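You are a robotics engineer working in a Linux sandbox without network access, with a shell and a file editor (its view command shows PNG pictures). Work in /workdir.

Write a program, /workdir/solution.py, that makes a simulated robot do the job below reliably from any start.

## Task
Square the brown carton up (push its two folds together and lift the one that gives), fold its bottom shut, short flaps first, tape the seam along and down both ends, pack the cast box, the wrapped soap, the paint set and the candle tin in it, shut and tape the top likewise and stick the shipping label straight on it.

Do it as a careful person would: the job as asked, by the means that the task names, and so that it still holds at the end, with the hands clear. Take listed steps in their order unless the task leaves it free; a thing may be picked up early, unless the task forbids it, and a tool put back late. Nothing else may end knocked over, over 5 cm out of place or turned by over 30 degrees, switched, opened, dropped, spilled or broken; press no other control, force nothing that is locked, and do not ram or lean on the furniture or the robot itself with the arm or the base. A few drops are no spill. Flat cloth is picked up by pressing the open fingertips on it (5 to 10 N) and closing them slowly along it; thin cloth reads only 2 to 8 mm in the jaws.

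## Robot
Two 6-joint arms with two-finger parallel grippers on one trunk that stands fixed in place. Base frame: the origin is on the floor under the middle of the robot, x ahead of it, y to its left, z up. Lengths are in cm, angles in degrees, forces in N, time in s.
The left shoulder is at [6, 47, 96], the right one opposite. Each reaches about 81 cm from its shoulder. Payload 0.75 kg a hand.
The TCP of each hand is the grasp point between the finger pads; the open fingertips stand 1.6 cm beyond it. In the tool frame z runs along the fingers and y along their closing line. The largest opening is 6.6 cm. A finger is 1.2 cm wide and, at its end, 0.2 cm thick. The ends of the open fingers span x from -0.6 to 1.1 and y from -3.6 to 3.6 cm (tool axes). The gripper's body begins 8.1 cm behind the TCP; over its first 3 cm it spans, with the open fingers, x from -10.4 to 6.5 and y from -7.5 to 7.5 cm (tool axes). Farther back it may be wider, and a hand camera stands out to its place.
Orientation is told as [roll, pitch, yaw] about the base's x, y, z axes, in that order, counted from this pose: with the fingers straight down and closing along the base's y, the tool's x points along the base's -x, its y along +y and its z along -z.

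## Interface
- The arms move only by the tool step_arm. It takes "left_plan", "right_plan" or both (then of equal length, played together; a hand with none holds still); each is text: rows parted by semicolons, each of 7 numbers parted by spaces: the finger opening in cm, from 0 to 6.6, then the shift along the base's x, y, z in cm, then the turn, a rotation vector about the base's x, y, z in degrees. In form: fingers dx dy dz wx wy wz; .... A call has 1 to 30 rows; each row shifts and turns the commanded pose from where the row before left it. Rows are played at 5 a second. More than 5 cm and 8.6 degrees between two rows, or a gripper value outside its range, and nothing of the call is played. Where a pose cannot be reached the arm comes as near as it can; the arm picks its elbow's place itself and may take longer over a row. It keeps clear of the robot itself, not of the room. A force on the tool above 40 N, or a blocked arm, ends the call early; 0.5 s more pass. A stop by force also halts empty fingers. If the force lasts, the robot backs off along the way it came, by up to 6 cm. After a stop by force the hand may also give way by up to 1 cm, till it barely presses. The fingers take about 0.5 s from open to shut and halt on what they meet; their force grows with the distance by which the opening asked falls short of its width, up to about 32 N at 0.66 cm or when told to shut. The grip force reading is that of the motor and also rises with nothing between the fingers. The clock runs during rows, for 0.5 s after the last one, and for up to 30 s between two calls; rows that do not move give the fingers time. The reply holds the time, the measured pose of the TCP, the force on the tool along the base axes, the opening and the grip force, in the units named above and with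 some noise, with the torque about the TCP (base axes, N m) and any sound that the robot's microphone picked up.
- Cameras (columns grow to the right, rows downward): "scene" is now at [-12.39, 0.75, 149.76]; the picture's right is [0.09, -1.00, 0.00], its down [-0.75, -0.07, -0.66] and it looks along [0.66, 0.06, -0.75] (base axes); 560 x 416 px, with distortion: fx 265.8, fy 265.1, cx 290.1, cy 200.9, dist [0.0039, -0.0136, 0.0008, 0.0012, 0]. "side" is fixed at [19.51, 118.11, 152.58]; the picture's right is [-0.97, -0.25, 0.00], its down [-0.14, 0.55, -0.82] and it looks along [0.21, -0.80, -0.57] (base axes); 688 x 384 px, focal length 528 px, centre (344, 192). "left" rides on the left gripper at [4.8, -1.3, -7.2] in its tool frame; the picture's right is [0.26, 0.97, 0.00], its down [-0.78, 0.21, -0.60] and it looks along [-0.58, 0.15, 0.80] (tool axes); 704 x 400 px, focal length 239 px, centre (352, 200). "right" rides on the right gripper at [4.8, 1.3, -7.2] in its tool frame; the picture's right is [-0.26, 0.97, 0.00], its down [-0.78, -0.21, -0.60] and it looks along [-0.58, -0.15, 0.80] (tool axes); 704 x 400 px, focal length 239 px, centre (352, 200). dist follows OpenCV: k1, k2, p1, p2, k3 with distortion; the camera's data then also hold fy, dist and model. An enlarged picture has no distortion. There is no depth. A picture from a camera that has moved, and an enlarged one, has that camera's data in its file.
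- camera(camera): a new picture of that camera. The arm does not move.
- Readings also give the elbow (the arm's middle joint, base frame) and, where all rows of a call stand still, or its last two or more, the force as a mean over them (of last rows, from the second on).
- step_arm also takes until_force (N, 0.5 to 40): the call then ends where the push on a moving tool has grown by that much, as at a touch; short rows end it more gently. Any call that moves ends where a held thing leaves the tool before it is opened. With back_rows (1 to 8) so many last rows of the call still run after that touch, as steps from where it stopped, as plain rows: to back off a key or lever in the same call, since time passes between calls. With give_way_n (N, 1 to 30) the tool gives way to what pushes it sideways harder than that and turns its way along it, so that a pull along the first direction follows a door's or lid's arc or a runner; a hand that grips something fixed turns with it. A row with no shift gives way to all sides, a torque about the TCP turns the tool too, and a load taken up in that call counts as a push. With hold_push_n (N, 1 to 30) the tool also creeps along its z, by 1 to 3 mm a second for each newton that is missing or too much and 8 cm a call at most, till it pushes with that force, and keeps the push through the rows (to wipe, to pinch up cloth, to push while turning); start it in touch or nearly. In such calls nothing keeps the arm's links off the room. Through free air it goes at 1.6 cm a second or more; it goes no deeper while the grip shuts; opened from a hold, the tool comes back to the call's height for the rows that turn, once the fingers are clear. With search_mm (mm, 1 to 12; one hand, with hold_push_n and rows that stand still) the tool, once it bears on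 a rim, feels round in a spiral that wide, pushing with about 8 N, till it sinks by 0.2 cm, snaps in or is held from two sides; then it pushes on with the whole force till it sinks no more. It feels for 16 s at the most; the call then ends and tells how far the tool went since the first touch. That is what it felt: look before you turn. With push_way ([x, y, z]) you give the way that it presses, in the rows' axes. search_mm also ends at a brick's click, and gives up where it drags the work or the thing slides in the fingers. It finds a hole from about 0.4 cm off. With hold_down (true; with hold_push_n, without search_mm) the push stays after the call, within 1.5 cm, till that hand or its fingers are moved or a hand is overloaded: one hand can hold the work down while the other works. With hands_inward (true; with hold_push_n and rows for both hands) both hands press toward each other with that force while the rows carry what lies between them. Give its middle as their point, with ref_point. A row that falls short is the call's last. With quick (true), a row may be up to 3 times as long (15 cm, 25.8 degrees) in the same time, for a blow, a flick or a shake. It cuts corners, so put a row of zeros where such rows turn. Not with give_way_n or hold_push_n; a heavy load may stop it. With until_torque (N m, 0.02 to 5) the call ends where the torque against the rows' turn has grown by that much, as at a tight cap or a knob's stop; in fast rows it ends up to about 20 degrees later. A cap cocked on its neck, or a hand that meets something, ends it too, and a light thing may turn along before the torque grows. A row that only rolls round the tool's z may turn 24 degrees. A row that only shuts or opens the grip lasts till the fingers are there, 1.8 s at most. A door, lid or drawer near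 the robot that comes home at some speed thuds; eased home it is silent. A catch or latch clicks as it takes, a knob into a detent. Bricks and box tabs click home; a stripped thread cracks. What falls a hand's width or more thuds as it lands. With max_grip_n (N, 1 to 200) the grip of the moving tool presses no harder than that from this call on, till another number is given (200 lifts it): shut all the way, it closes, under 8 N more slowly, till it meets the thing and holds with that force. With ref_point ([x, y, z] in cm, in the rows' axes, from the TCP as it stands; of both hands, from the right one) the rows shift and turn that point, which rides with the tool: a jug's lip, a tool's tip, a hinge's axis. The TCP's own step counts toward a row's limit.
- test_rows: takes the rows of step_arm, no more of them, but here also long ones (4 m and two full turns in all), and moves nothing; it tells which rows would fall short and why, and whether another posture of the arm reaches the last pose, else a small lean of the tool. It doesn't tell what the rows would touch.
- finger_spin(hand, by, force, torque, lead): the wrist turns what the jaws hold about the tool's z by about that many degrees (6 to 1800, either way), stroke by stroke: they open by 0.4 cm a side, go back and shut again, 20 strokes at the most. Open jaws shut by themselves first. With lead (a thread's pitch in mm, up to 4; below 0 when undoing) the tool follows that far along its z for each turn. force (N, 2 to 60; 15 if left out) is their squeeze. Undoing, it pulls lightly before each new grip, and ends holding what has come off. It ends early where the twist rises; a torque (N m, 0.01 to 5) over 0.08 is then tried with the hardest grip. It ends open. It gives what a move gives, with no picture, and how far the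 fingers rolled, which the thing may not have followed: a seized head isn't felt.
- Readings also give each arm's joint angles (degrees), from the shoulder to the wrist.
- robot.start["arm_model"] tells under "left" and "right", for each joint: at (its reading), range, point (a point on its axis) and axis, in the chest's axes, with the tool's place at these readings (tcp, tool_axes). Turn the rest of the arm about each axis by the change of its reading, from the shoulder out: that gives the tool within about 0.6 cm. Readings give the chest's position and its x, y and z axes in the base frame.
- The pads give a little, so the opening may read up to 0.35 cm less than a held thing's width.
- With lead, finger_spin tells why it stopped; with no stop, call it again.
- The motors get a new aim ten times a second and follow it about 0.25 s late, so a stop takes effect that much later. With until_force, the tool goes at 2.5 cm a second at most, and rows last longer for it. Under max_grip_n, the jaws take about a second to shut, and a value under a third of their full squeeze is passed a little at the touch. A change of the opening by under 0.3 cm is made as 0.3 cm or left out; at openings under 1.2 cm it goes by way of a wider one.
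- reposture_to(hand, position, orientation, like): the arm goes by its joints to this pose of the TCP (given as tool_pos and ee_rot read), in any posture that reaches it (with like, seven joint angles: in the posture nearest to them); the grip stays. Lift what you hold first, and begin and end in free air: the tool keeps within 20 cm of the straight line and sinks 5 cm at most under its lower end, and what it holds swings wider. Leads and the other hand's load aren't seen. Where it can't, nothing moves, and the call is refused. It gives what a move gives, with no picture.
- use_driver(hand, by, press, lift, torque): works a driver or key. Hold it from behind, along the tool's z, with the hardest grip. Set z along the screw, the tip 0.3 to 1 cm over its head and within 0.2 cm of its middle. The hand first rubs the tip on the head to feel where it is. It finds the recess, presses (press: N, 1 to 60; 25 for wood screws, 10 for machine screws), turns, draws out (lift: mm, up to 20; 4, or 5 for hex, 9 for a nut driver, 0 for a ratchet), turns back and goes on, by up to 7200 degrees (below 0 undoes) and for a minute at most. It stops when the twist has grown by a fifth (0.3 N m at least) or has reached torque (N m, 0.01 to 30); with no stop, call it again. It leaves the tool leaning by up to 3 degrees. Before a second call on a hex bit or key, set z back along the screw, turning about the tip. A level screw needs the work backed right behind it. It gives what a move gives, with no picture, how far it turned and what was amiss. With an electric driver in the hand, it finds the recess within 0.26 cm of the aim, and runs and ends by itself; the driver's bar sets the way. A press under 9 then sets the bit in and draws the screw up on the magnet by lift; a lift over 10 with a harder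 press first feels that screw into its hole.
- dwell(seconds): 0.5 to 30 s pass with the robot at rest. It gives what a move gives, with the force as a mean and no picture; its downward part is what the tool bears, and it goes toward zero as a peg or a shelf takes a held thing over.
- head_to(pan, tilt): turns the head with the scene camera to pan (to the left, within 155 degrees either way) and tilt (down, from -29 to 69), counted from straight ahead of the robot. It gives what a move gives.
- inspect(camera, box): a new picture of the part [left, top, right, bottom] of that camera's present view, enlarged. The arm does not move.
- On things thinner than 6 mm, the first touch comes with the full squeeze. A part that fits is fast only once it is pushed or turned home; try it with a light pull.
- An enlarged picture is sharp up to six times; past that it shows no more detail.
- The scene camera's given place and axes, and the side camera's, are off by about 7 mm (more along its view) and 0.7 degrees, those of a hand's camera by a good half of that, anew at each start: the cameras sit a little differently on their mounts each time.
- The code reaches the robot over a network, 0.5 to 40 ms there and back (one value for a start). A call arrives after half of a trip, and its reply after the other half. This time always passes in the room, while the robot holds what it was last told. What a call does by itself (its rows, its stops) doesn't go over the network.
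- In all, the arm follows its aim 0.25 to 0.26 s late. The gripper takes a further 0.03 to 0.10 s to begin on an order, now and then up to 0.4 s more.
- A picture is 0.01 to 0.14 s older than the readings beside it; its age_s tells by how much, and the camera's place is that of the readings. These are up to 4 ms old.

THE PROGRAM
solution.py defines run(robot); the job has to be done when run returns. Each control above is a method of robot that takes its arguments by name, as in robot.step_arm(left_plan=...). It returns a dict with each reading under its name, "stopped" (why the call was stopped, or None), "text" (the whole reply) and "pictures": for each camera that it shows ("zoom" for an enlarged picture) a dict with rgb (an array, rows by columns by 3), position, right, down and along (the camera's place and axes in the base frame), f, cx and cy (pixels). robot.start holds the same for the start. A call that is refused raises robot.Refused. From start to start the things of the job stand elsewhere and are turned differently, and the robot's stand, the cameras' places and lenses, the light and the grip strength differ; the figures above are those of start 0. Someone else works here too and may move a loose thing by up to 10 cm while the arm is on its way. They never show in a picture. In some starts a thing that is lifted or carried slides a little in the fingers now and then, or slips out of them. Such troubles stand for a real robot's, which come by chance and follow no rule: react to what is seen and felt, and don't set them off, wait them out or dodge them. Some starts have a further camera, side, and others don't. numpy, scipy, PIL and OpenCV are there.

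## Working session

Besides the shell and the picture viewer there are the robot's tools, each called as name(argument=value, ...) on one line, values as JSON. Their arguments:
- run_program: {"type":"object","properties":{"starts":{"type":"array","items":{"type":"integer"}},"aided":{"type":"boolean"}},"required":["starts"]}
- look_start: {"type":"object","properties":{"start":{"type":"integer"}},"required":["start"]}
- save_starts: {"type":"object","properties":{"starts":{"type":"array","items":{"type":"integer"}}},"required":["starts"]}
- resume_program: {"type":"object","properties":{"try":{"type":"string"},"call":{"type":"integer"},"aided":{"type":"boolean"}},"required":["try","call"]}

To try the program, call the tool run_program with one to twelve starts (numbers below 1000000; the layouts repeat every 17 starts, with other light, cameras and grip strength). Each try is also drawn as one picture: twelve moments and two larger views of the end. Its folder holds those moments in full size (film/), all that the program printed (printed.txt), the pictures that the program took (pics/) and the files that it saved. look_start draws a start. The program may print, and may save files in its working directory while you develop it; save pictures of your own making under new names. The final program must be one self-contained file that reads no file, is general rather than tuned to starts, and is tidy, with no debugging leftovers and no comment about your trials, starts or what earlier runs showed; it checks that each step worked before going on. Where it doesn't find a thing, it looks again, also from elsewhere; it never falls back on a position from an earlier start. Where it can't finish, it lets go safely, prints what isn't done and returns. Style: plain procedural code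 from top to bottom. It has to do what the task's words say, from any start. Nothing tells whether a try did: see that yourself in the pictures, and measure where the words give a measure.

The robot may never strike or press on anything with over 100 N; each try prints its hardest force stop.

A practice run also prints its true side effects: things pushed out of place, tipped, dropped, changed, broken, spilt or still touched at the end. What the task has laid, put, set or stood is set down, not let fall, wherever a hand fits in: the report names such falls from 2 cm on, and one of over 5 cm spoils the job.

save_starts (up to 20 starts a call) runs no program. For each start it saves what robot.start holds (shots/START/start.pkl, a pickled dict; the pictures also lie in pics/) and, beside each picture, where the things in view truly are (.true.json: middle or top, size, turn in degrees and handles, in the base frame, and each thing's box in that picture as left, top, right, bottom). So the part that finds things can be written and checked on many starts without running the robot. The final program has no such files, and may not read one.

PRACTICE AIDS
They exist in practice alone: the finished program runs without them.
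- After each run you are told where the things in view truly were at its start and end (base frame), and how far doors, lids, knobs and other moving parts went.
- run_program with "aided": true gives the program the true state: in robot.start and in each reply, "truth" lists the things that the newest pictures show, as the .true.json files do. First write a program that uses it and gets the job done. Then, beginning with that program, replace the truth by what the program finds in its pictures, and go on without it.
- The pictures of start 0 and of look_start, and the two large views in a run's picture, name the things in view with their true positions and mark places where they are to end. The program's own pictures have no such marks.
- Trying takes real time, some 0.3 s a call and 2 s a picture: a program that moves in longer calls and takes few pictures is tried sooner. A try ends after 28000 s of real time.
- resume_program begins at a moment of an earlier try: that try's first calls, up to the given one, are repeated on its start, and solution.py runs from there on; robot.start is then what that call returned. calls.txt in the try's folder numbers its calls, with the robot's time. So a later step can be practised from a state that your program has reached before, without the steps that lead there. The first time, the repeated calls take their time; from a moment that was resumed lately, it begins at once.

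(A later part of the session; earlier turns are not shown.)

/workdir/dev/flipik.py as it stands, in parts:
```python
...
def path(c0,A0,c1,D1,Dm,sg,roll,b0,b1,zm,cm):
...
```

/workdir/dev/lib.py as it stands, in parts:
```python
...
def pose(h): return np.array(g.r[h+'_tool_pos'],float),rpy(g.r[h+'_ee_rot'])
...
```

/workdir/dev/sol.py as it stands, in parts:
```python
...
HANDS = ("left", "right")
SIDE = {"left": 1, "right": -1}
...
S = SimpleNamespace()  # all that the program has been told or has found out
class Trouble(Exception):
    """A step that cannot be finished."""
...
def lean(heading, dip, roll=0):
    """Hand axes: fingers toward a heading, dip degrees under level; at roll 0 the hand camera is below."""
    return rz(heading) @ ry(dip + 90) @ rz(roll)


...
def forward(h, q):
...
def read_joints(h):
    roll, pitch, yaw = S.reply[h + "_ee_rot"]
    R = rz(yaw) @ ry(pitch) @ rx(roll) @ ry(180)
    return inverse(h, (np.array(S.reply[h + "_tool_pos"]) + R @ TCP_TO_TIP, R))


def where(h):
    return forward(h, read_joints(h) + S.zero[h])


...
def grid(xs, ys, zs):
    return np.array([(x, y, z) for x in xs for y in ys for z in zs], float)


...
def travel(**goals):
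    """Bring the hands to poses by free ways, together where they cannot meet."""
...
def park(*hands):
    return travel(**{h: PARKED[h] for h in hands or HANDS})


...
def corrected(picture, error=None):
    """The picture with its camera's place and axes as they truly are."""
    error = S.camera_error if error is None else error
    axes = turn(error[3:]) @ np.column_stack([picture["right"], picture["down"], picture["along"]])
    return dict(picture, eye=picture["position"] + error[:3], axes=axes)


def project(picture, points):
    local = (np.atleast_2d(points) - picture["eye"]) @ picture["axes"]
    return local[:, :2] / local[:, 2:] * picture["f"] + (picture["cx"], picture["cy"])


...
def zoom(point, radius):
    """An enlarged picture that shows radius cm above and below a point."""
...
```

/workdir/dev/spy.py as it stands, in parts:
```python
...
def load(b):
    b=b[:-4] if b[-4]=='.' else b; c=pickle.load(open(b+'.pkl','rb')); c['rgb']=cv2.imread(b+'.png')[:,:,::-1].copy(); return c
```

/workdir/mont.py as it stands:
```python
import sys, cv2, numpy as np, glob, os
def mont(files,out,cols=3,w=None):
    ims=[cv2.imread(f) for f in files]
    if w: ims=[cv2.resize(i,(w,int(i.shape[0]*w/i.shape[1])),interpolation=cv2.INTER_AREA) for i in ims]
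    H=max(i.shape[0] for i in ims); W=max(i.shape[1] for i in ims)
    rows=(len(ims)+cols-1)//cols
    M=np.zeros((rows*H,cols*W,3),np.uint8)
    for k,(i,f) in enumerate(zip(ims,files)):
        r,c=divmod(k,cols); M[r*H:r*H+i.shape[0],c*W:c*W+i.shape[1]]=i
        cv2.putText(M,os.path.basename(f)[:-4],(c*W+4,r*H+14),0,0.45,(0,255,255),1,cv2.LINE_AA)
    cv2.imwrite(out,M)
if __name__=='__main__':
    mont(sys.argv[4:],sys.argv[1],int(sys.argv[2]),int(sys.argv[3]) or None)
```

run_program(starts=[11,13,104,114,3], aided=true)

```text
start 11: the program ran to its end; ended at 33 s after 31 calls; force stops 0; side effects: none; picture: runs/063_start11/film.png
truly, at the start (base frame, cm): brown carton middle [36.7, 6.3, 74.2], turned -86.0 degrees; cast box middle [25.5, 25.1, 75.5], turned -113.0 degrees; brown carton inside top [32.5, 6.0, 81.8], turned -86.0 degrees; wrapped soap middle [35.7, 46.4, 75.3], turned -97.0 degrees; paint set middle [23.5, -31.2, 75.6], turned -77.0 degrees; candle tin middle [42.9, 34.3, 75.8], turned 36.0 degrees; shipping label middle [55.2, 29.6, 81.5], turned -72.0 degrees; brown carton back bottom flap middle [29.2, -9.3, 75.1], turned to 0.0 degrees (shut 90.0, open 0.0); brown carton front bottom flap middle [28.1, 5.6, 74.2], turned to 0.0 degrees (shut 90.0, open 0.0); brown carton left bottom flap middle [28.2, 9.2, 74.8], turned to 0.0 degrees (shut 90.0, open 0.0); brown carton back wall middle [37.8, -8.6, 75.1], turned to 178.0 degrees (shut 90.0, open 0.0); brown carton left wall middle [36.4, 9.8, 74.8], turned to 2.0 degrees (shut 90.0, open 0.0); brown carton right bottom flap middle [29.9, -12.8, 74.4], turned to -0.0 degrees (shut 90.0, open 0.0); brown carton right wall middle [38.1, -12.2, 74.4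], turned to 2.0 degrees (shut 90.0, open 0.0); label feeder middle [57.6, 30.4, 77.7], turned -72.0 degrees; brown carton left top flap middle [44.6, 10.5, 74.8], turned to 0.0 degrees (shut 90.0, open 0.0)
truly, at the end (base frame, cm): brown carton middle [36.7, 6.3, 74.2], turned -86.0 degrees; cast box middle [25.5, 25.1, 75.5], turned -113.0 degrees; brown carton inside top [32.5, 6.0, 81.8], turned -86.0 degrees; wrapped soap middle [35.7, 46.4, 75.3], turned -97.0 degrees; paint set middle [23.5, -31.2, 75.6], turned -77.0 degrees; candle tin middle [42.9, 34.3, 75.8], turned 36.0 degrees; shipping label middle [55.2, 29.6, 81.5], turned -72.0 degrees; red tape gun middle [44.0, -37.9, 76.9], turned 16.0 degrees; brown carton right bottom flap middle [29.9, -12.8, 74.4], turned to -0.0 degrees (shut 90.0, open 0.0); brown carton back bottom flap middle [29.2, -9.3, 75.1], turned to 0.0 degrees (shut 90.0, open 0.0); brown carton left bottom flap middle [28.2, 9.2, 74.8], turned to 0.0 degrees (shut 90.0, open 0.0); brown carton right wall middle [38.1, -12.2, 74.4], turned to 2.0 degrees (shut 90.0, open 0.0)
truly, parts that move: brown carton back bottom flap turns from 90 (shut) to 0 (open) degrees: 0 at the start, 0 to 0 on the way, 0 at the end; brown carton front bottom flap turns from 90 (shut) to 0 (open) degrees: 0 at the start, 0 to 0 on the way, 0 at the end; brown carton left bottom flap turns from 90 (shut) to 0 (open) degrees: 0 at the start, 0 to 0 on the way, 0 at the end; brown carton back wall turns from 90 (shut) to 0 (open) degrees: 178 at the start, 178 to 178 on the way, 178 at the end; brown carton left wall turns from 90 (shut) to 0 (open) degrees: 2 at the start, 2 to 2 on the way, 2 at the end; brown carton right bottom flap turns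 from 90 (shut) to 0 (open) degrees: -0 at the start, -0 to -0 on the way, -0 at the end; brown carton right wall turns from 90 (shut) to 0 (open) degrees: 2 at the start, 2 to 2 on the way, 2 at the end; brown carton left top flap turns from 90 (shut) to 0 (open) degrees: 0 at the start, 0 to 0 on the way, 0 at the end

start 13: the program ran to its end; ended at 33 s after 31 calls; force stops 0; side effects: none; picture: runs/063_start13/film.png
truly, at the start (base frame, cm): brown carton middle [35.5, -2.5, 74.2], turned -90.0 degrees; cast box middle [29.9, 22.9, 75.5], turned 5.0 degrees; brown carton inside top [31.3, -2.5, 81.8], turned -90.0 degrees; wrapped soap middle [34.5, 34.6, 75.3], turned -89.0 degrees; paint set middle [24.5, -37.0, 75.6], turned -88.0 degrees; candle tin middle [45.2, 33.5, 75.8], turned -12.0 degrees; shipping label middle [47.5, 23.0, 81.5], turned -90.0 degrees; brown carton back wall middle [35.5, -17.5, 75.1], turned to 178.0 degrees (shut 90.0, open 0.0); brown carton back bottom flap middle [26.9, -17.5, 75.1], turned to 0.0 degrees (shut 90.0, open 0.0); brown carton front bottom flap middle [26.9, -2.5, 74.2], turned to 0.0 degrees (shut 90.0, open 0.0); brown carton left wall middle [35.5, 1.0, 74.8], turned to 2.0 degrees (shut 90.0, open 0.0); brown carton back top flap middle [44.1, -17.5, 75.1], turned to 0.0 degrees (shut 90.0, open 0.0); brown carton left bottom flap middle [27.3, 1.0, 74.8], turned to 0.0 degrees (shut 90.0, open 0.0); brown carton front top flap middle [44.1, -2.5, 74.2], turned to 0.0 degrees (shut 90.0, open 0.0); brown carton left top flap middle [43.7, 1.0, 74.8], turned to 0.0 degrees (shut 90.0, open 0.0); label feeder middle [50.1, 23.0, 77.7], turned -90.0 degrees
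truly, at the end (base frame, cm): brown carton middle [35.5, -2.5, 74.2], turned -90.0 degrees; cast box middle [29.9, 22.9, 75.5], turned 5.0 degrees; brown carton inside top [31.3, -2.5, 81.8], turned -90.0 degrees; wrapped soap middle [34.5, 34.6, 75.3], turned -89.0 degrees; paint set middle [24.5, -37.0, 75.6], turned -88.0 degrees; candle tin middle [45.2, 33.5, 75.8], turned -12.0 degrees; shipping label middle [47.5, 23.0, 81.5], turned -90.0 degrees; brown carton back bottom flap middle [26.9, -17.5, 75.1], turned to 0.0 degrees (shut 90.0, open 0.0); red tape gun middle [42.9, -44.4, 76.9], turned 32.0 degrees; brown carton back wall middle [35.5, -17.5, 75.1], turned to 178.0 degrees (shut 90.0, open 0.0); label feeder middle [50.1, 23.0, 77.7], turned -90.0 degrees; brown carton back top flap middle [44.1, -17.5, 75.1], turned to 0.0 degrees (shut 90.0, open 0.0)
truly, parts that move: brown carton back wall turns from 90 (shut) to 0 (open) degrees: 178 at the start, 178 to 178 on the way, 178 at the end; brown carton back bottom flap turns from 90 (shut) to 0 (open) degrees: 0 at the start, 0 to 0 on the way, 0 at the end; brown carton front bottom flap turns from 90 (shut) to 0 (open) degrees: 0 at the start, 0 to 0 on the way, 0 at the end; brown carton left wall turns from 90 (shut) to 0 (open) degrees: 2 at the start, 2 to 2 on the way, 2 at the end; brown carton back top flap turns from 90 (shut) to 0 (open) degrees: 0 at the start, 0 to 0 on the way, 0 at the end; brown carton left bottom flap turns from 90 (shut) to 0 (open) degrees: 0 at the start, 0 to 0 on the way, 0 at the end; brown carton front top flap turns from 90 (shut) to 0 (open) degrees: 0 at the start, 0 to 0 on the way, 0 at the end; brown carton left top flap turns from 90 (shut) to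 0 (open) degrees: 0 at the start, 0 to 0 on the way, 0 at the end

start 104: the program ran to its end; ended at 32 s after 31 calls; force stops 0; side effects: none; picture: runs/063_start104/film.png
truly, at the start (base frame, cm): brown carton middle [36.4, 4.0, 74.2], turned -102.0 degrees; cast box middle [34.3, 25.6, 75.5], turned 50.0 degrees; brown carton inside top [32.3, 4.8, 81.8], turned -102.0 degrees; wrapped soap middle [29.3, 37.9, 75.3], turned -9.0 degrees; paint set middle [22.9, -32.3, 75.6], turned -76.0 degrees; candle tin middle [47.3, 42.6, 75.8], turned 169.0 degrees; shipping label middle [51.3, 21.5, 81.5], turned -95.0 degrees; brown carton back wall middle [33.2, -10.7, 75.1], turned to 178.0 degrees (shut 90.0, open 0.0); brown carton back top flap middle [41.7, -12.5, 75.1], turned to 0.0 degrees (shut 90.0, open 0.0); brown carton back bottom flap middle [24.8, -8.9, 75.1], turned to 0.0 degrees (shut 90.0, open 0.0); brown carton left wall middle [37.2, 7.4, 74.8], turned to 2.0 degrees (shut 90.0, open 0.0); brown carton front top flap middle [44.8, 2.1, 74.2], turned to 0.0 degrees (shut 90.0, open 0.0); brown carton front bottom flap middle [28.0, 5.8, 74.2], turned to 0.0 degrees (shut 90.0, open 0.0); brown carton left top flap middle [45.2, 5.6, 74.8], turned to 0.0 degrees (shut 90.0, open 0.0); brown carton left bottom flap middle [29.1, 9.1, 74.8], turned to 0.0 degrees (shut 90.0, open 0.0); label feeder middle [53.9, 21.3, 77.7], turned -95.0 degrees
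truly, at the end (base frame, cm): brown carton middle [36.4, 4.0, 74.2], turned -102.0 degrees; cast box middle [34.3, 25.6, 75.5], turned 50.0 degrees; brown carton inside top [32.3, 4.8, 81.8], turned -102.0 degrees; wrapped soap middle [29.3, 37.9, 75.3], turned -9.0 degrees; paint set middle [22.9, -32.3, 75.6], turned -76.0 degrees; candle tin middle [47.3, 42.6, 75.8], turned 169.0 degrees; shipping label middle [51.3, 21.5, 81.5], turned -95.0 degrees; red tape gun middle [42.1, -38.9, 76.9], turned 43.0 degrees; brown carton right bottom flap middle [24.4, -12.4, 74.4], turned to -0.0 degrees (shut 90.0, open 0.0); brown carton right wall middle [32.5, -14.1, 74.4], turned to 2.0 degrees (shut 90.0, open 0.0); brown carton back bottom flap middle [24.8, -8.9, 75.1], turned to 0.0 degrees (shut 90.0, open 0.0); brown carton back wall middle [33.2, -10.7, 75.1], turned to 178.0 degrees (shut 90.0, open 0.0); brown carton left bottom flap middle [29.1, 9.1, 74.8], turned to 0.0 degrees (shut 90.0, open 0.0)
truly, parts that move: brown carton back wall turns from 90 (shut) to 0 (open) degrees: 178 at the start, 178 to 178 on the way, 178 at the end; brown carton back top flap turns from 90 (shut) to 0 (open) degrees: 0 at the start, 0 to 0 on the way, 0 at the end; brown carton back bottom flap turns from 90 (shut) to 0 (open) degrees: 0 at the start, 0 to 0 on the way, 0 at the end; brown carton left wall turns from 90 (shut) to 0 (open) degrees: 2 at the start, 2 to 2 on the way, 2 at the end; brown carton front top flap turns from 90 (shut) to 0 (open) degrees: 0 at the start, 0 to 0 on the way, 0 at the end; brown carton front bottom flap turns from 90 (shut) to 0 (open) degrees: 0 at the start, 0 to 0 on the way, 0 at the end; brown carton left top flap turns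 from 90 (shut) to 0 (open) degrees: 0 at the start, 0 to 0 on the way, 0 at the end; brown carton left bottom flap turns from 90 (shut) to 0 (open) degrees: 0 at the start, 0 to 0 on the way, 0 at the end

start 114: the program ran to its end; ended at 32 s after 31 calls; force stops 0; side effects: none; picture: runs/063_start114/film.png
truly, at the start (base frame, cm): brown carton middle [35.4, -4.7, 74.2], turned -70.0 degrees; cast box middle [30.7, 17.3, 75.5], turned 102.0 degrees; brown carton inside top [31.4, -6.2, 81.8], turned -70.0 degrees; wrapped soap middle [39.7, 15.3, 75.3], turned -71.0 degrees; paint set middle [27.2, -38.6, 75.6], turned -92.0 degrees; candle tin middle [54.2, 14.5, 75.8], turned -126.0 degrees; shipping label middle [37.6, 32.4, 81.5], turned -91.0 degrees; brown carton left wall middle [34.2, -1.4, 74.8], turned to 2.0 degrees (shut 90.0, open 0.0); brown carton left top flap middle [41.9, 1.4, 74.8], turned to 0.0 degrees (shut 90.0, open 0.0); brown carton left bottom flap middle [26.4, -4.3, 74.8], turned to 0.0 degrees (shut 90.0, open 0.0); brown carton front bottom flap middle [27.3, -7.7, 74.2], turned to 0.0 degrees (shut 90.0, open 0.0); label feeder middle [40.2, 32.3, 77.7], turned -91.0 degrees; brown carton front top flap middle [43.5, -1.8, 74.2], turned to 0.0 degrees (shut 90.0, open 0.0); brown carton back bottom flap middle [32.4, -21.8, 75.1], turned to 0.0 degrees (shut 90.0, open 0.0); brown carton back wall middle [40.5, -18.8, 75.1], turned to 178.0 degrees (shut 90.0, open 0.0); brown carton back top flap middle [48.6, -15.9, 75.1], turned to 0.0 degrees (shut 90.0, open 0.0)
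truly, at the end (base frame, cm): brown carton middle [35.4, -4.7, 74.2], turned -70.0 degrees; cast box middle [30.7, 17.3, 75.5], turned 102.0 degrees; brown carton inside top [31.4, -6.2, 81.8], turned -70.0 degrees; wrapped soap middle [39.7, 15.3, 75.3], turned -71.0 degrees; paint set middle [27.2, -38.6, 75.6], turned -92.0 degrees; candle tin middle [54.2, 14.5, 75.8], turned -126.0 degrees; shipping label middle [37.6, 32.4, 81.5], turned -91.0 degrees; label feeder middle [40.2, 32.3, 77.7], turned -91.0 degrees; brown carton back bottom flap middle [32.4, -21.8, 75.1], turned to 0.0 degrees (shut 90.0, open 0.0); brown carton back wall middle [40.5, -18.8, 75.1], turned to 178.0 degrees (shut 90.0, open 0.0); red tape gun middle [49.5, -47.4, 76.9], turned 17.0 degrees
truly, parts that move: brown carton left wall turns from 90 (shut) to 0 (open) degrees: 2 at the start, 2 to 2 on the way, 2 at the end; brown carton left top flap turns from 90 (shut) to 0 (open) degrees: 0 at the start, 0 to 0 on the way, 0 at the end; brown carton left bottom flap turns from 90 (shut) to 0 (open) degrees: 0 at the start, 0 to 0 on the way, 0 at the end; brown carton front bottom flap turns from 90 (shut) to 0 (open) degrees: 0 at the start, 0 to 0 on the way, 0 at the end; brown carton front top flap turns from 90 (shut) to 0 (open) degrees: 0 at the start, 0 to 0 on the way, 0 at the end; brown carton back bottom flap turns from 90 (shut) to 0 (open) degrees: 0 at the start, 0 to 0 on the way, 0 at the end; brown carton back wall turns from 90 (shut) to 0 (open) degrees: 178 at the start, 178 to 178 on the way, 178 at the end; brown carton back top flap turns from 90 (shut) to 0 (open) degrees: 0 at the start, 0 to 0 on the way, 0 at the end

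start 3: the program ran to its end; ended at 32 s after 31 calls; force stops 0; side effects: none; picture: runs/063_start3/film.png
truly, at the start (base frame, cm): brown carton middle [39.5, -15.3, 74.2], turned -64.0 degrees; cast box middle [30.8, 26.5, 75.5], turned 46.0 degrees; brown carton inside top [35.7, -17.2, 81.8], turned -64.0 degrees; wrapped soap middle [28.6, 10.8, 75.3], turned -73.0 degrees; paint set middle [23.4, -33.4, 75.6], turned -103.0 degrees; candle tin middle [41.3, 27.5, 75.8], turned -148.0 degrees; shipping label middle [40.7, 11.0, 81.5], turned -126.0 degrees; label feeder middle [42.8, 9.5, 77.7], turned -126.0 degrees; brown carton back wall middle [46.0, -28.8, 75.1], turned to 178.0 degrees (shut 90.0, open 0.0); brown carton back bottom flap middle [38.2, -32.6, 75.1], turned to 0.0 degrees (shut 90.0, open 0.0); brown carton back top flap middle [53.7, -25.1, 75.1], turned to 0.0 degrees (shut 90.0, open 0.0); brown carton front bottom flap middle [31.7, -19.1, 74.2], turned to 0.0 degrees (shut 90.0, open 0.0); brown carton left wall middle [37.9, -12.2, 74.8], turned to 2.0 degrees (shut 90.0, open 0.0); brown carton left bottom flap middle [30.5, -15.7, 74.8], turned to 0.0 degrees (shut 90.0, open 0.0); brown carton front top flap middle [47.2, -11.6, 74.2], turned to 0.0 degrees (shut 90.0, open 0.0); brown carton left top flap middle [45.4, -8.6, 74.8], turned to 0.0 degrees (shut 90.0, open 0.0)
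truly, at the end (base frame, cm): brown carton middle [39.5, -15.3, 74.2], turned -64.0 degrees; cast box middle [30.8, 26.5, 75.5], turned 46.0 degrees; brown carton inside top [35.7, -17.2, 81.8], turned -64.0 degrees; wrapped soap middle [28.6, 10.8, 75.3], turned -73.0 degrees; paint set middle [23.4, -33.4, 75.6], turned -103.0 degrees; candle tin middle [41.3, 27.5, 75.8], turned -148.0 degrees; shipping label middle [40.7, 11.0, 81.5], turned -126.0 degrees; brown carton back bottom flap middle [38.2, -32.6, 75.1], turned to 0.0 degrees (shut 90.0, open 0.0); brown carton front bottom flap middle [31.7, -19.1, 74.2], turned to 0.0 degrees (shut 90.0, open 0.0); brown carton left bottom flap middle [30.5, -15.7, 74.8], turned to 0.0 degrees (shut 90.0, open 0.0); brown carton back wall middle [46.0, -28.8, 75.1], turned to 178.0 degrees (shut 90.0, open 0.0); red tape gun middle [45.0, -54.9, 76.9], turned 34.0 degrees; brown carton left wall middle [37.9, -12.2, 74.8], turned to 2.0 degrees (shut 90.0, open 0.0)
truly, parts that move: brown carton back wall turns from 90 (shut) to 0 (open) degrees: 178 at the start, 178 to 178 on the way, 178 at the end; brown carton back bottom flap turns from 90 (shut) to 0 (open) degrees: 0 at the start, 0 to 0 on the way, 0 at the end; brown carton back top flap turns from 90 (shut) to 0 (open) degrees: 0 at the start, 0 to 0 on the way, 0 at the end; brown carton front bottom flap turns from 90 (shut) to 0 (open) degrees: 0 at the start, 0 to 0 on the way, 0 at the end; brown carton left wall turns from 90 (shut) to 0 (open) degrees: 2 at the start, 2 to 2 on the way, 2 at the end; brown carton left bottom flap turns from 90 (shut) to 0 (open) degrees: 0 at the start, 0 to 0 on the way, 0 at the end; brown carton front top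 flap turns from 90 (shut) to 0 (open) degrees: 0 at the start, 0 to 0 on the way, 0 at the end; brown carton left top flap turns from 90 (shut) to 0 (open) degrees: 0 at the start, 0 to 0 on the way, 0 at the end
```

```bash
cd /workdir; for r in runs/063*; do echo $r; cat $r/log.txt | cut -c1-200; done; python3 mont.py v/a.png 5 380 runs/063_start104/my/*_z_*.png
```

```text
runs/063_start104
  2 == 0 cal  t=1 wall=2
 26 == 1 survey  t=28 wall=45
 31 == END t=32 wall=51 kbf=0 lbf=0 kw=178 | [36.4, 4.0, 74.2] -102.0 0
runs/063_start11
  2 == 0 cal  t=1 wall=3
 26 == 1 survey  t=28 wall=47
 31 == END t=32 wall=54 kbf=0 lbf=0 rbf=-0 rw=2 | [36.7, 6.3, 74.2] -86.0 0
runs/063_start114
  2 == 0 cal  t=1 wall=2
 26 == 1 survey  t=28 wall=45
 31 == END t=32 wall=53 kbf=0 kw=178 | [35.4, -4.7, 74.2] -70.0 0
runs/063_start13
  2 == 0 cal  t=1 wall=2
 26 == 1 survey  t=28 wall=45
 31 == END t=32 wall=52 kbf=0 ktf=0 kw=178 | [35.5, -2.5, 74.2] -90.0 0
runs/063_start3
  2 == 0 cal  t=1 wall=2
 26 == 1 survey  t=28 wall=46
 31 == END t=32 wall=53 fbf=0 kbf=0 lbf=0 kw=178 lw=2 | [39.5, -15.3, 74.2] -64.0 0
```

View /workdir/v/a.png

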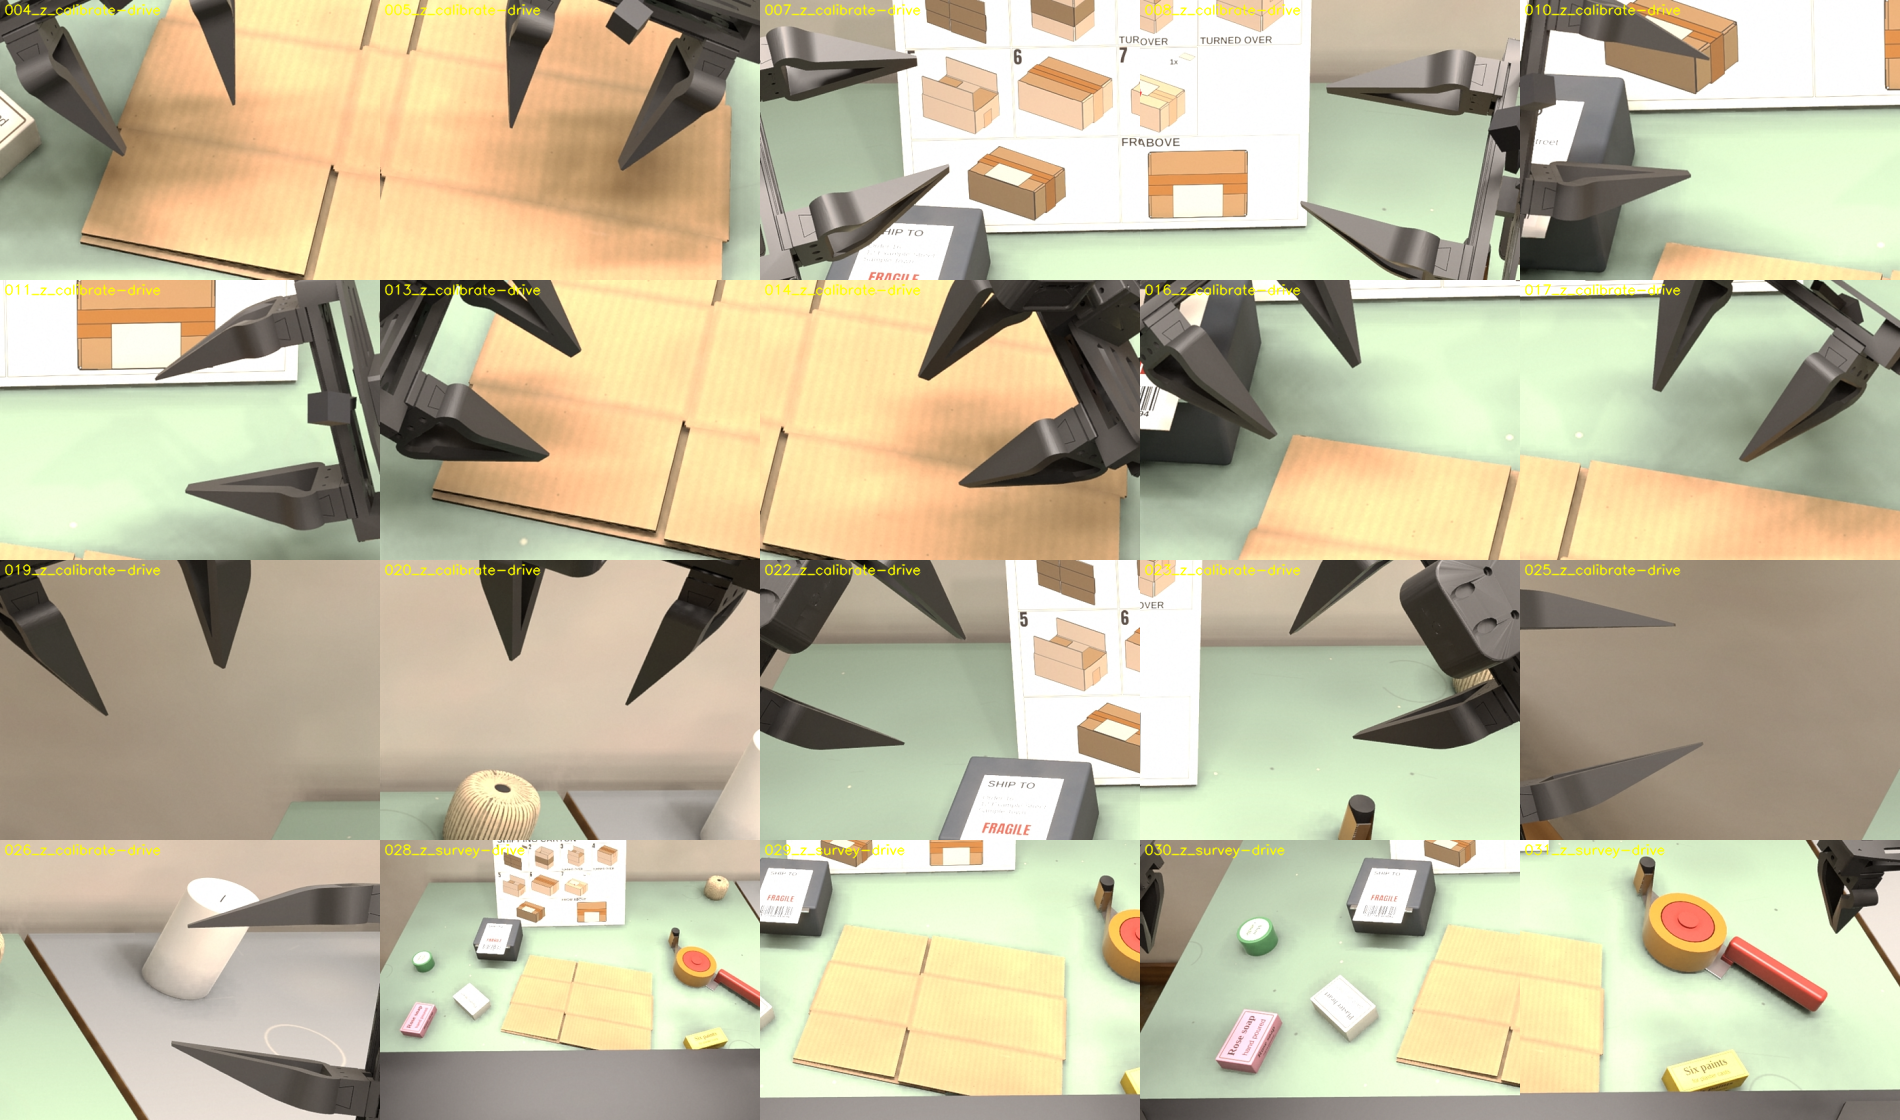

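```bash
cd /workdir; cat > dev/src/30_cal.py <<'E'
# ---------------------------------------------------------------- matching arms and camera
SHOW_POSES = [((27, 9, 87), -140, 50, -150), ((34, 12, 112), -70, 0, -150), ((46, 8, 90), -80, 20, -120),
              ((26, 8, 86), -100, 40, 0), ((43, 9, 86), -130, 40, 0), ((48, 38, 112), 80, 90, -150),
              ((33, 17, 113), -70, 50, 60), ((35, 41, 112), -60, 10, -120)]
FINGER = np.vstack([grid((-0.35, 0.35), (3.3, 3.45), (0,)), grid((-1.35, 1.35), (3.3, 4.3), (-3,))])


def slopes(picture, blur=1.0):
    """How the logarithm of each colour changes to the right and downward."""
    image = cv2.GaussianBlur(np.log(picture["rgb"].astype(np.float32) + 20), (0, 0), blur)
    return np.gradient(image, axis=1), np.gradient(image, axis=0)


def see_fingertip(picture, pose, side):
    """The pixel at the end of one open finger, where its outline fits the picture's edges best."""
    corners = project(picture, pose[0] + FINGER * (1, side, 1) @ pose[1].T)
    hull = cv2.convexHull(corners.astype(np.float32), returnPoints=False)[:, 0]
    end, size = corners[:4].mean(axis=0), 90
    right, down = slopes(picture)
    fit = 0
    for a, b in zip(hull, np.roll(hull, -1)):
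        if min(a, b) < 4:
            along = corners[b] - corners[a]
            outward = np.array([along[1], -along[0]]) / np.linalg.norm(along)
            slope = right * outward[0] + down * outward[1]
            edge = np.tanh((np.linalg.norm(slope, axis=2) + 0.5 * slope.sum(axis=2)) / 0.15)
            line = np.zeros((2 * size + 1,) * 2, np.uint8)
            cv2.line(line, *(np.int32((corners[i] - end + size) * 16) for i in (a, b)), 255, 1, cv2.LINE_AA, 4)
            fit = fit + cv2.filter2D(np.float32(edge), -1, np.float32(line) / 255, borderType=cv2.BORDER_CONSTANT)
    v, u = np.indices(fit.shape)
    fit[np.hypot(u - end[0], v - end[1]) > 0.18 * len(fit)] = 0
    return np.array(cv2.minMaxLoc(fit)[3], float)


def fingertip_misses(errors, sightings):
    """How far (cm) each seen fingertip lies from where these joint and camera errors put it."""
    misses = []
    for h, q, picture, side, pixel in sightings:
        tip, R = forward(h, q + (errors[6:12] if h == "left" else errors[12:]))
        picture = corrected(picture, errors[:6])
        end = tip + R @ (FINGER[:4].mean(axis=0) * (1, side, 1))
        misses.append((project(picture, end)[0] - pixel) * np.linalg.norm(end - picture["eye"]) / picture["f"])
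    return np.array(misses)


def solve_errors(sightings):
    usual = np.array([1, 0.7, 1, 0.7, 0.7, 0.7] + [1, 0.5, 0.7, 2.5, 1.5, 2.5] * 2)
    errors = np.zeros(18)
    for scale in (1.0, 0.3, 0.12):
        errors = least_squares(lambda e: np.r_[fingertip_misses(e, sightings).ravel(), 0.07 * e / usual],
                               errors, loss="cauchy", f_scale=scale).x
    return errors, np.linalg.norm(fingertip_misses(errors, sightings), axis=1)


def calibrate():
    """Show the fingertips to the head camera to learn how far joint readings and camera mount are off."""
    sightings = []
    for point, heading, dip, roll in SHOW_POSES:
        travel(**{h: (np.array(point) * (1.0, s, 1), lean(s * heading, dip, s * roll)) for h, s in SIDE.items()})
        for h in HANDS:
            picture = zoom(where(h)[0], 8)
            sightings += [(h, read_joints(h), picture, side, see_fingertip(picture, where(h), side)) for side in (1, -1)]
    errors, misses = solve_errors(sightings)
    log('cal', errors, 'miss', np.median(misses).round(2), (misses > 0.3).sum())  #dev
    if np.median(misses) > 0.3:
        raise Trouble("the fingertips are not seen well enough")
    S.camera_error, S.zero = errors[:6], {"left": errors[6:12], "right": errors[12:]}
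    park()


E
echo 'STEPS=[]' > dev/src/99.py; ./build final
cat > /tmp/cal.py <<'E'
import sys,glob,time; sys.path.insert(0,'/workdir/dev')
import sol; from sol import *; from spy import load
np.set_printoptions(precision=2,suppress=True,linewidth=170)
ALL={}
for s in (11,13,104,114,3):
    sg=[]; ims=[]; t0=time.time()
    for i,f in enumerate(sorted(glob.glob(f'runs/063_start{s}/my/*calibrate*.png'))):
        c=load(f); vars(S).update(c['S']); h=HANDS[i%2]; c=corrected(c); im=c['rgb'][:,:,::-1].copy()
        for side in (1,-1):
            px=see_fingertip(c,where(h),side); sg.append((h,read_joints(h),c,side,px))
            k=project(c,where(h)[0]+FINGER*(1,side,1)@where(h)[1].T); k+=px-k[:4].mean(0)
            im=c['rgb'][:,:,::-1].copy(); im=cv2.getRectSubPix(im,(70,70),tuple(px)); im=cv2.resize(im,(210,210),interpolation=cv2.INTER_CUBIC)
            cv2.polylines(im,[cv2.convexHull(np.int32((k-px)*3+104.5))],True,(0,0,255),1); ims.append(im)
    e,m=solve_errors(sg); print(s,e[:6],e[6:12],e[12:],'med %.3f'%np.median(m),np.sort(m)[-5:],'%.1fs'%(time.time()-t0))
    if s==104: cv2.imwrite('v/a.png',np.vstack([np.hstack(ims[i:i+8]) for i in range(0,32,8)]))
print({k:v for k,v in c.items() if k not in('rgb','S','truth')})
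E
python3 /tmp/cal.py
```

```text
final 423 lines
11 [-0.01 -1.26  0.09 -0.11  0.13  0.01] [-1.02 -0.16  0.1   3.18 -0.16 -2.6 ] [-0.58 -0.5   0.91  0.95 -2.21 -4.22] med 0.196 [0.88 1.16 2.52 3.1  3.51] 7.0s
13 [ 0.97 -0.11 -1.45 -0.17  0.31  0.35] [-0.63 -0.05  0.01  1.4   1.24 -2.84] [-0.93  0.19  0.31  2.93 -1.01 -2.48] med 0.215 [0.51 0.87 1.5  2.28 3.15] 6.7s
104 [ 0.21 -0.19 -1.13 -0.09  0.02 -0.26] [-0.43 -0.65  0.09  1.13  1.51 -2.41] [ 1.74 -0.45 -0.17 -2.92 -0.65 -1.89] med 0.255 [0.71 1.01 1.06 3.56 3.96] 6.9s
114 [ 2.05  0.59 -0.78  0.25 -0.23 -0.28] [-0.79 -2.52  3.94  0.63 -5.5  -3.82] [ 1.02  0.31 -0.75 -0.42  0.26 -1.98] med 0.470 [3.46 3.73 3.94 4.03 5.16] 7.1s
3 [ 2.15 -0.12  0.07  0.36  2.14 -1.42] [ 1.94  6.55 -3.85 -2.19 -5.95  2.75] [-0.53 -0.13  2.78 -4.21 -1.71  9.78] med 0.960 [2.82 3.4  4.52 4.53 5.22] 9.9s
{'position': array([-11.74,   0.  , 150.78]), 'right': array([ 0., -1.,  0.]), 'down': array([-0.67, -0.  , -0.74]), 'along': array([ 0.74,  0.  , -0.67]), 'f': 1554.8, 'cx': -766.9, 'cy': 286.7, 'age_s': 0.1, 'n': 26, 'eye': array([-11.74,   0.  , 150.78]), 'axes': array([[ 0.  , -0.67,  0.74],
       [-1.  , -0.  ,  0.  ],
       [ 0.  , -0.74, -0.67]])}
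```

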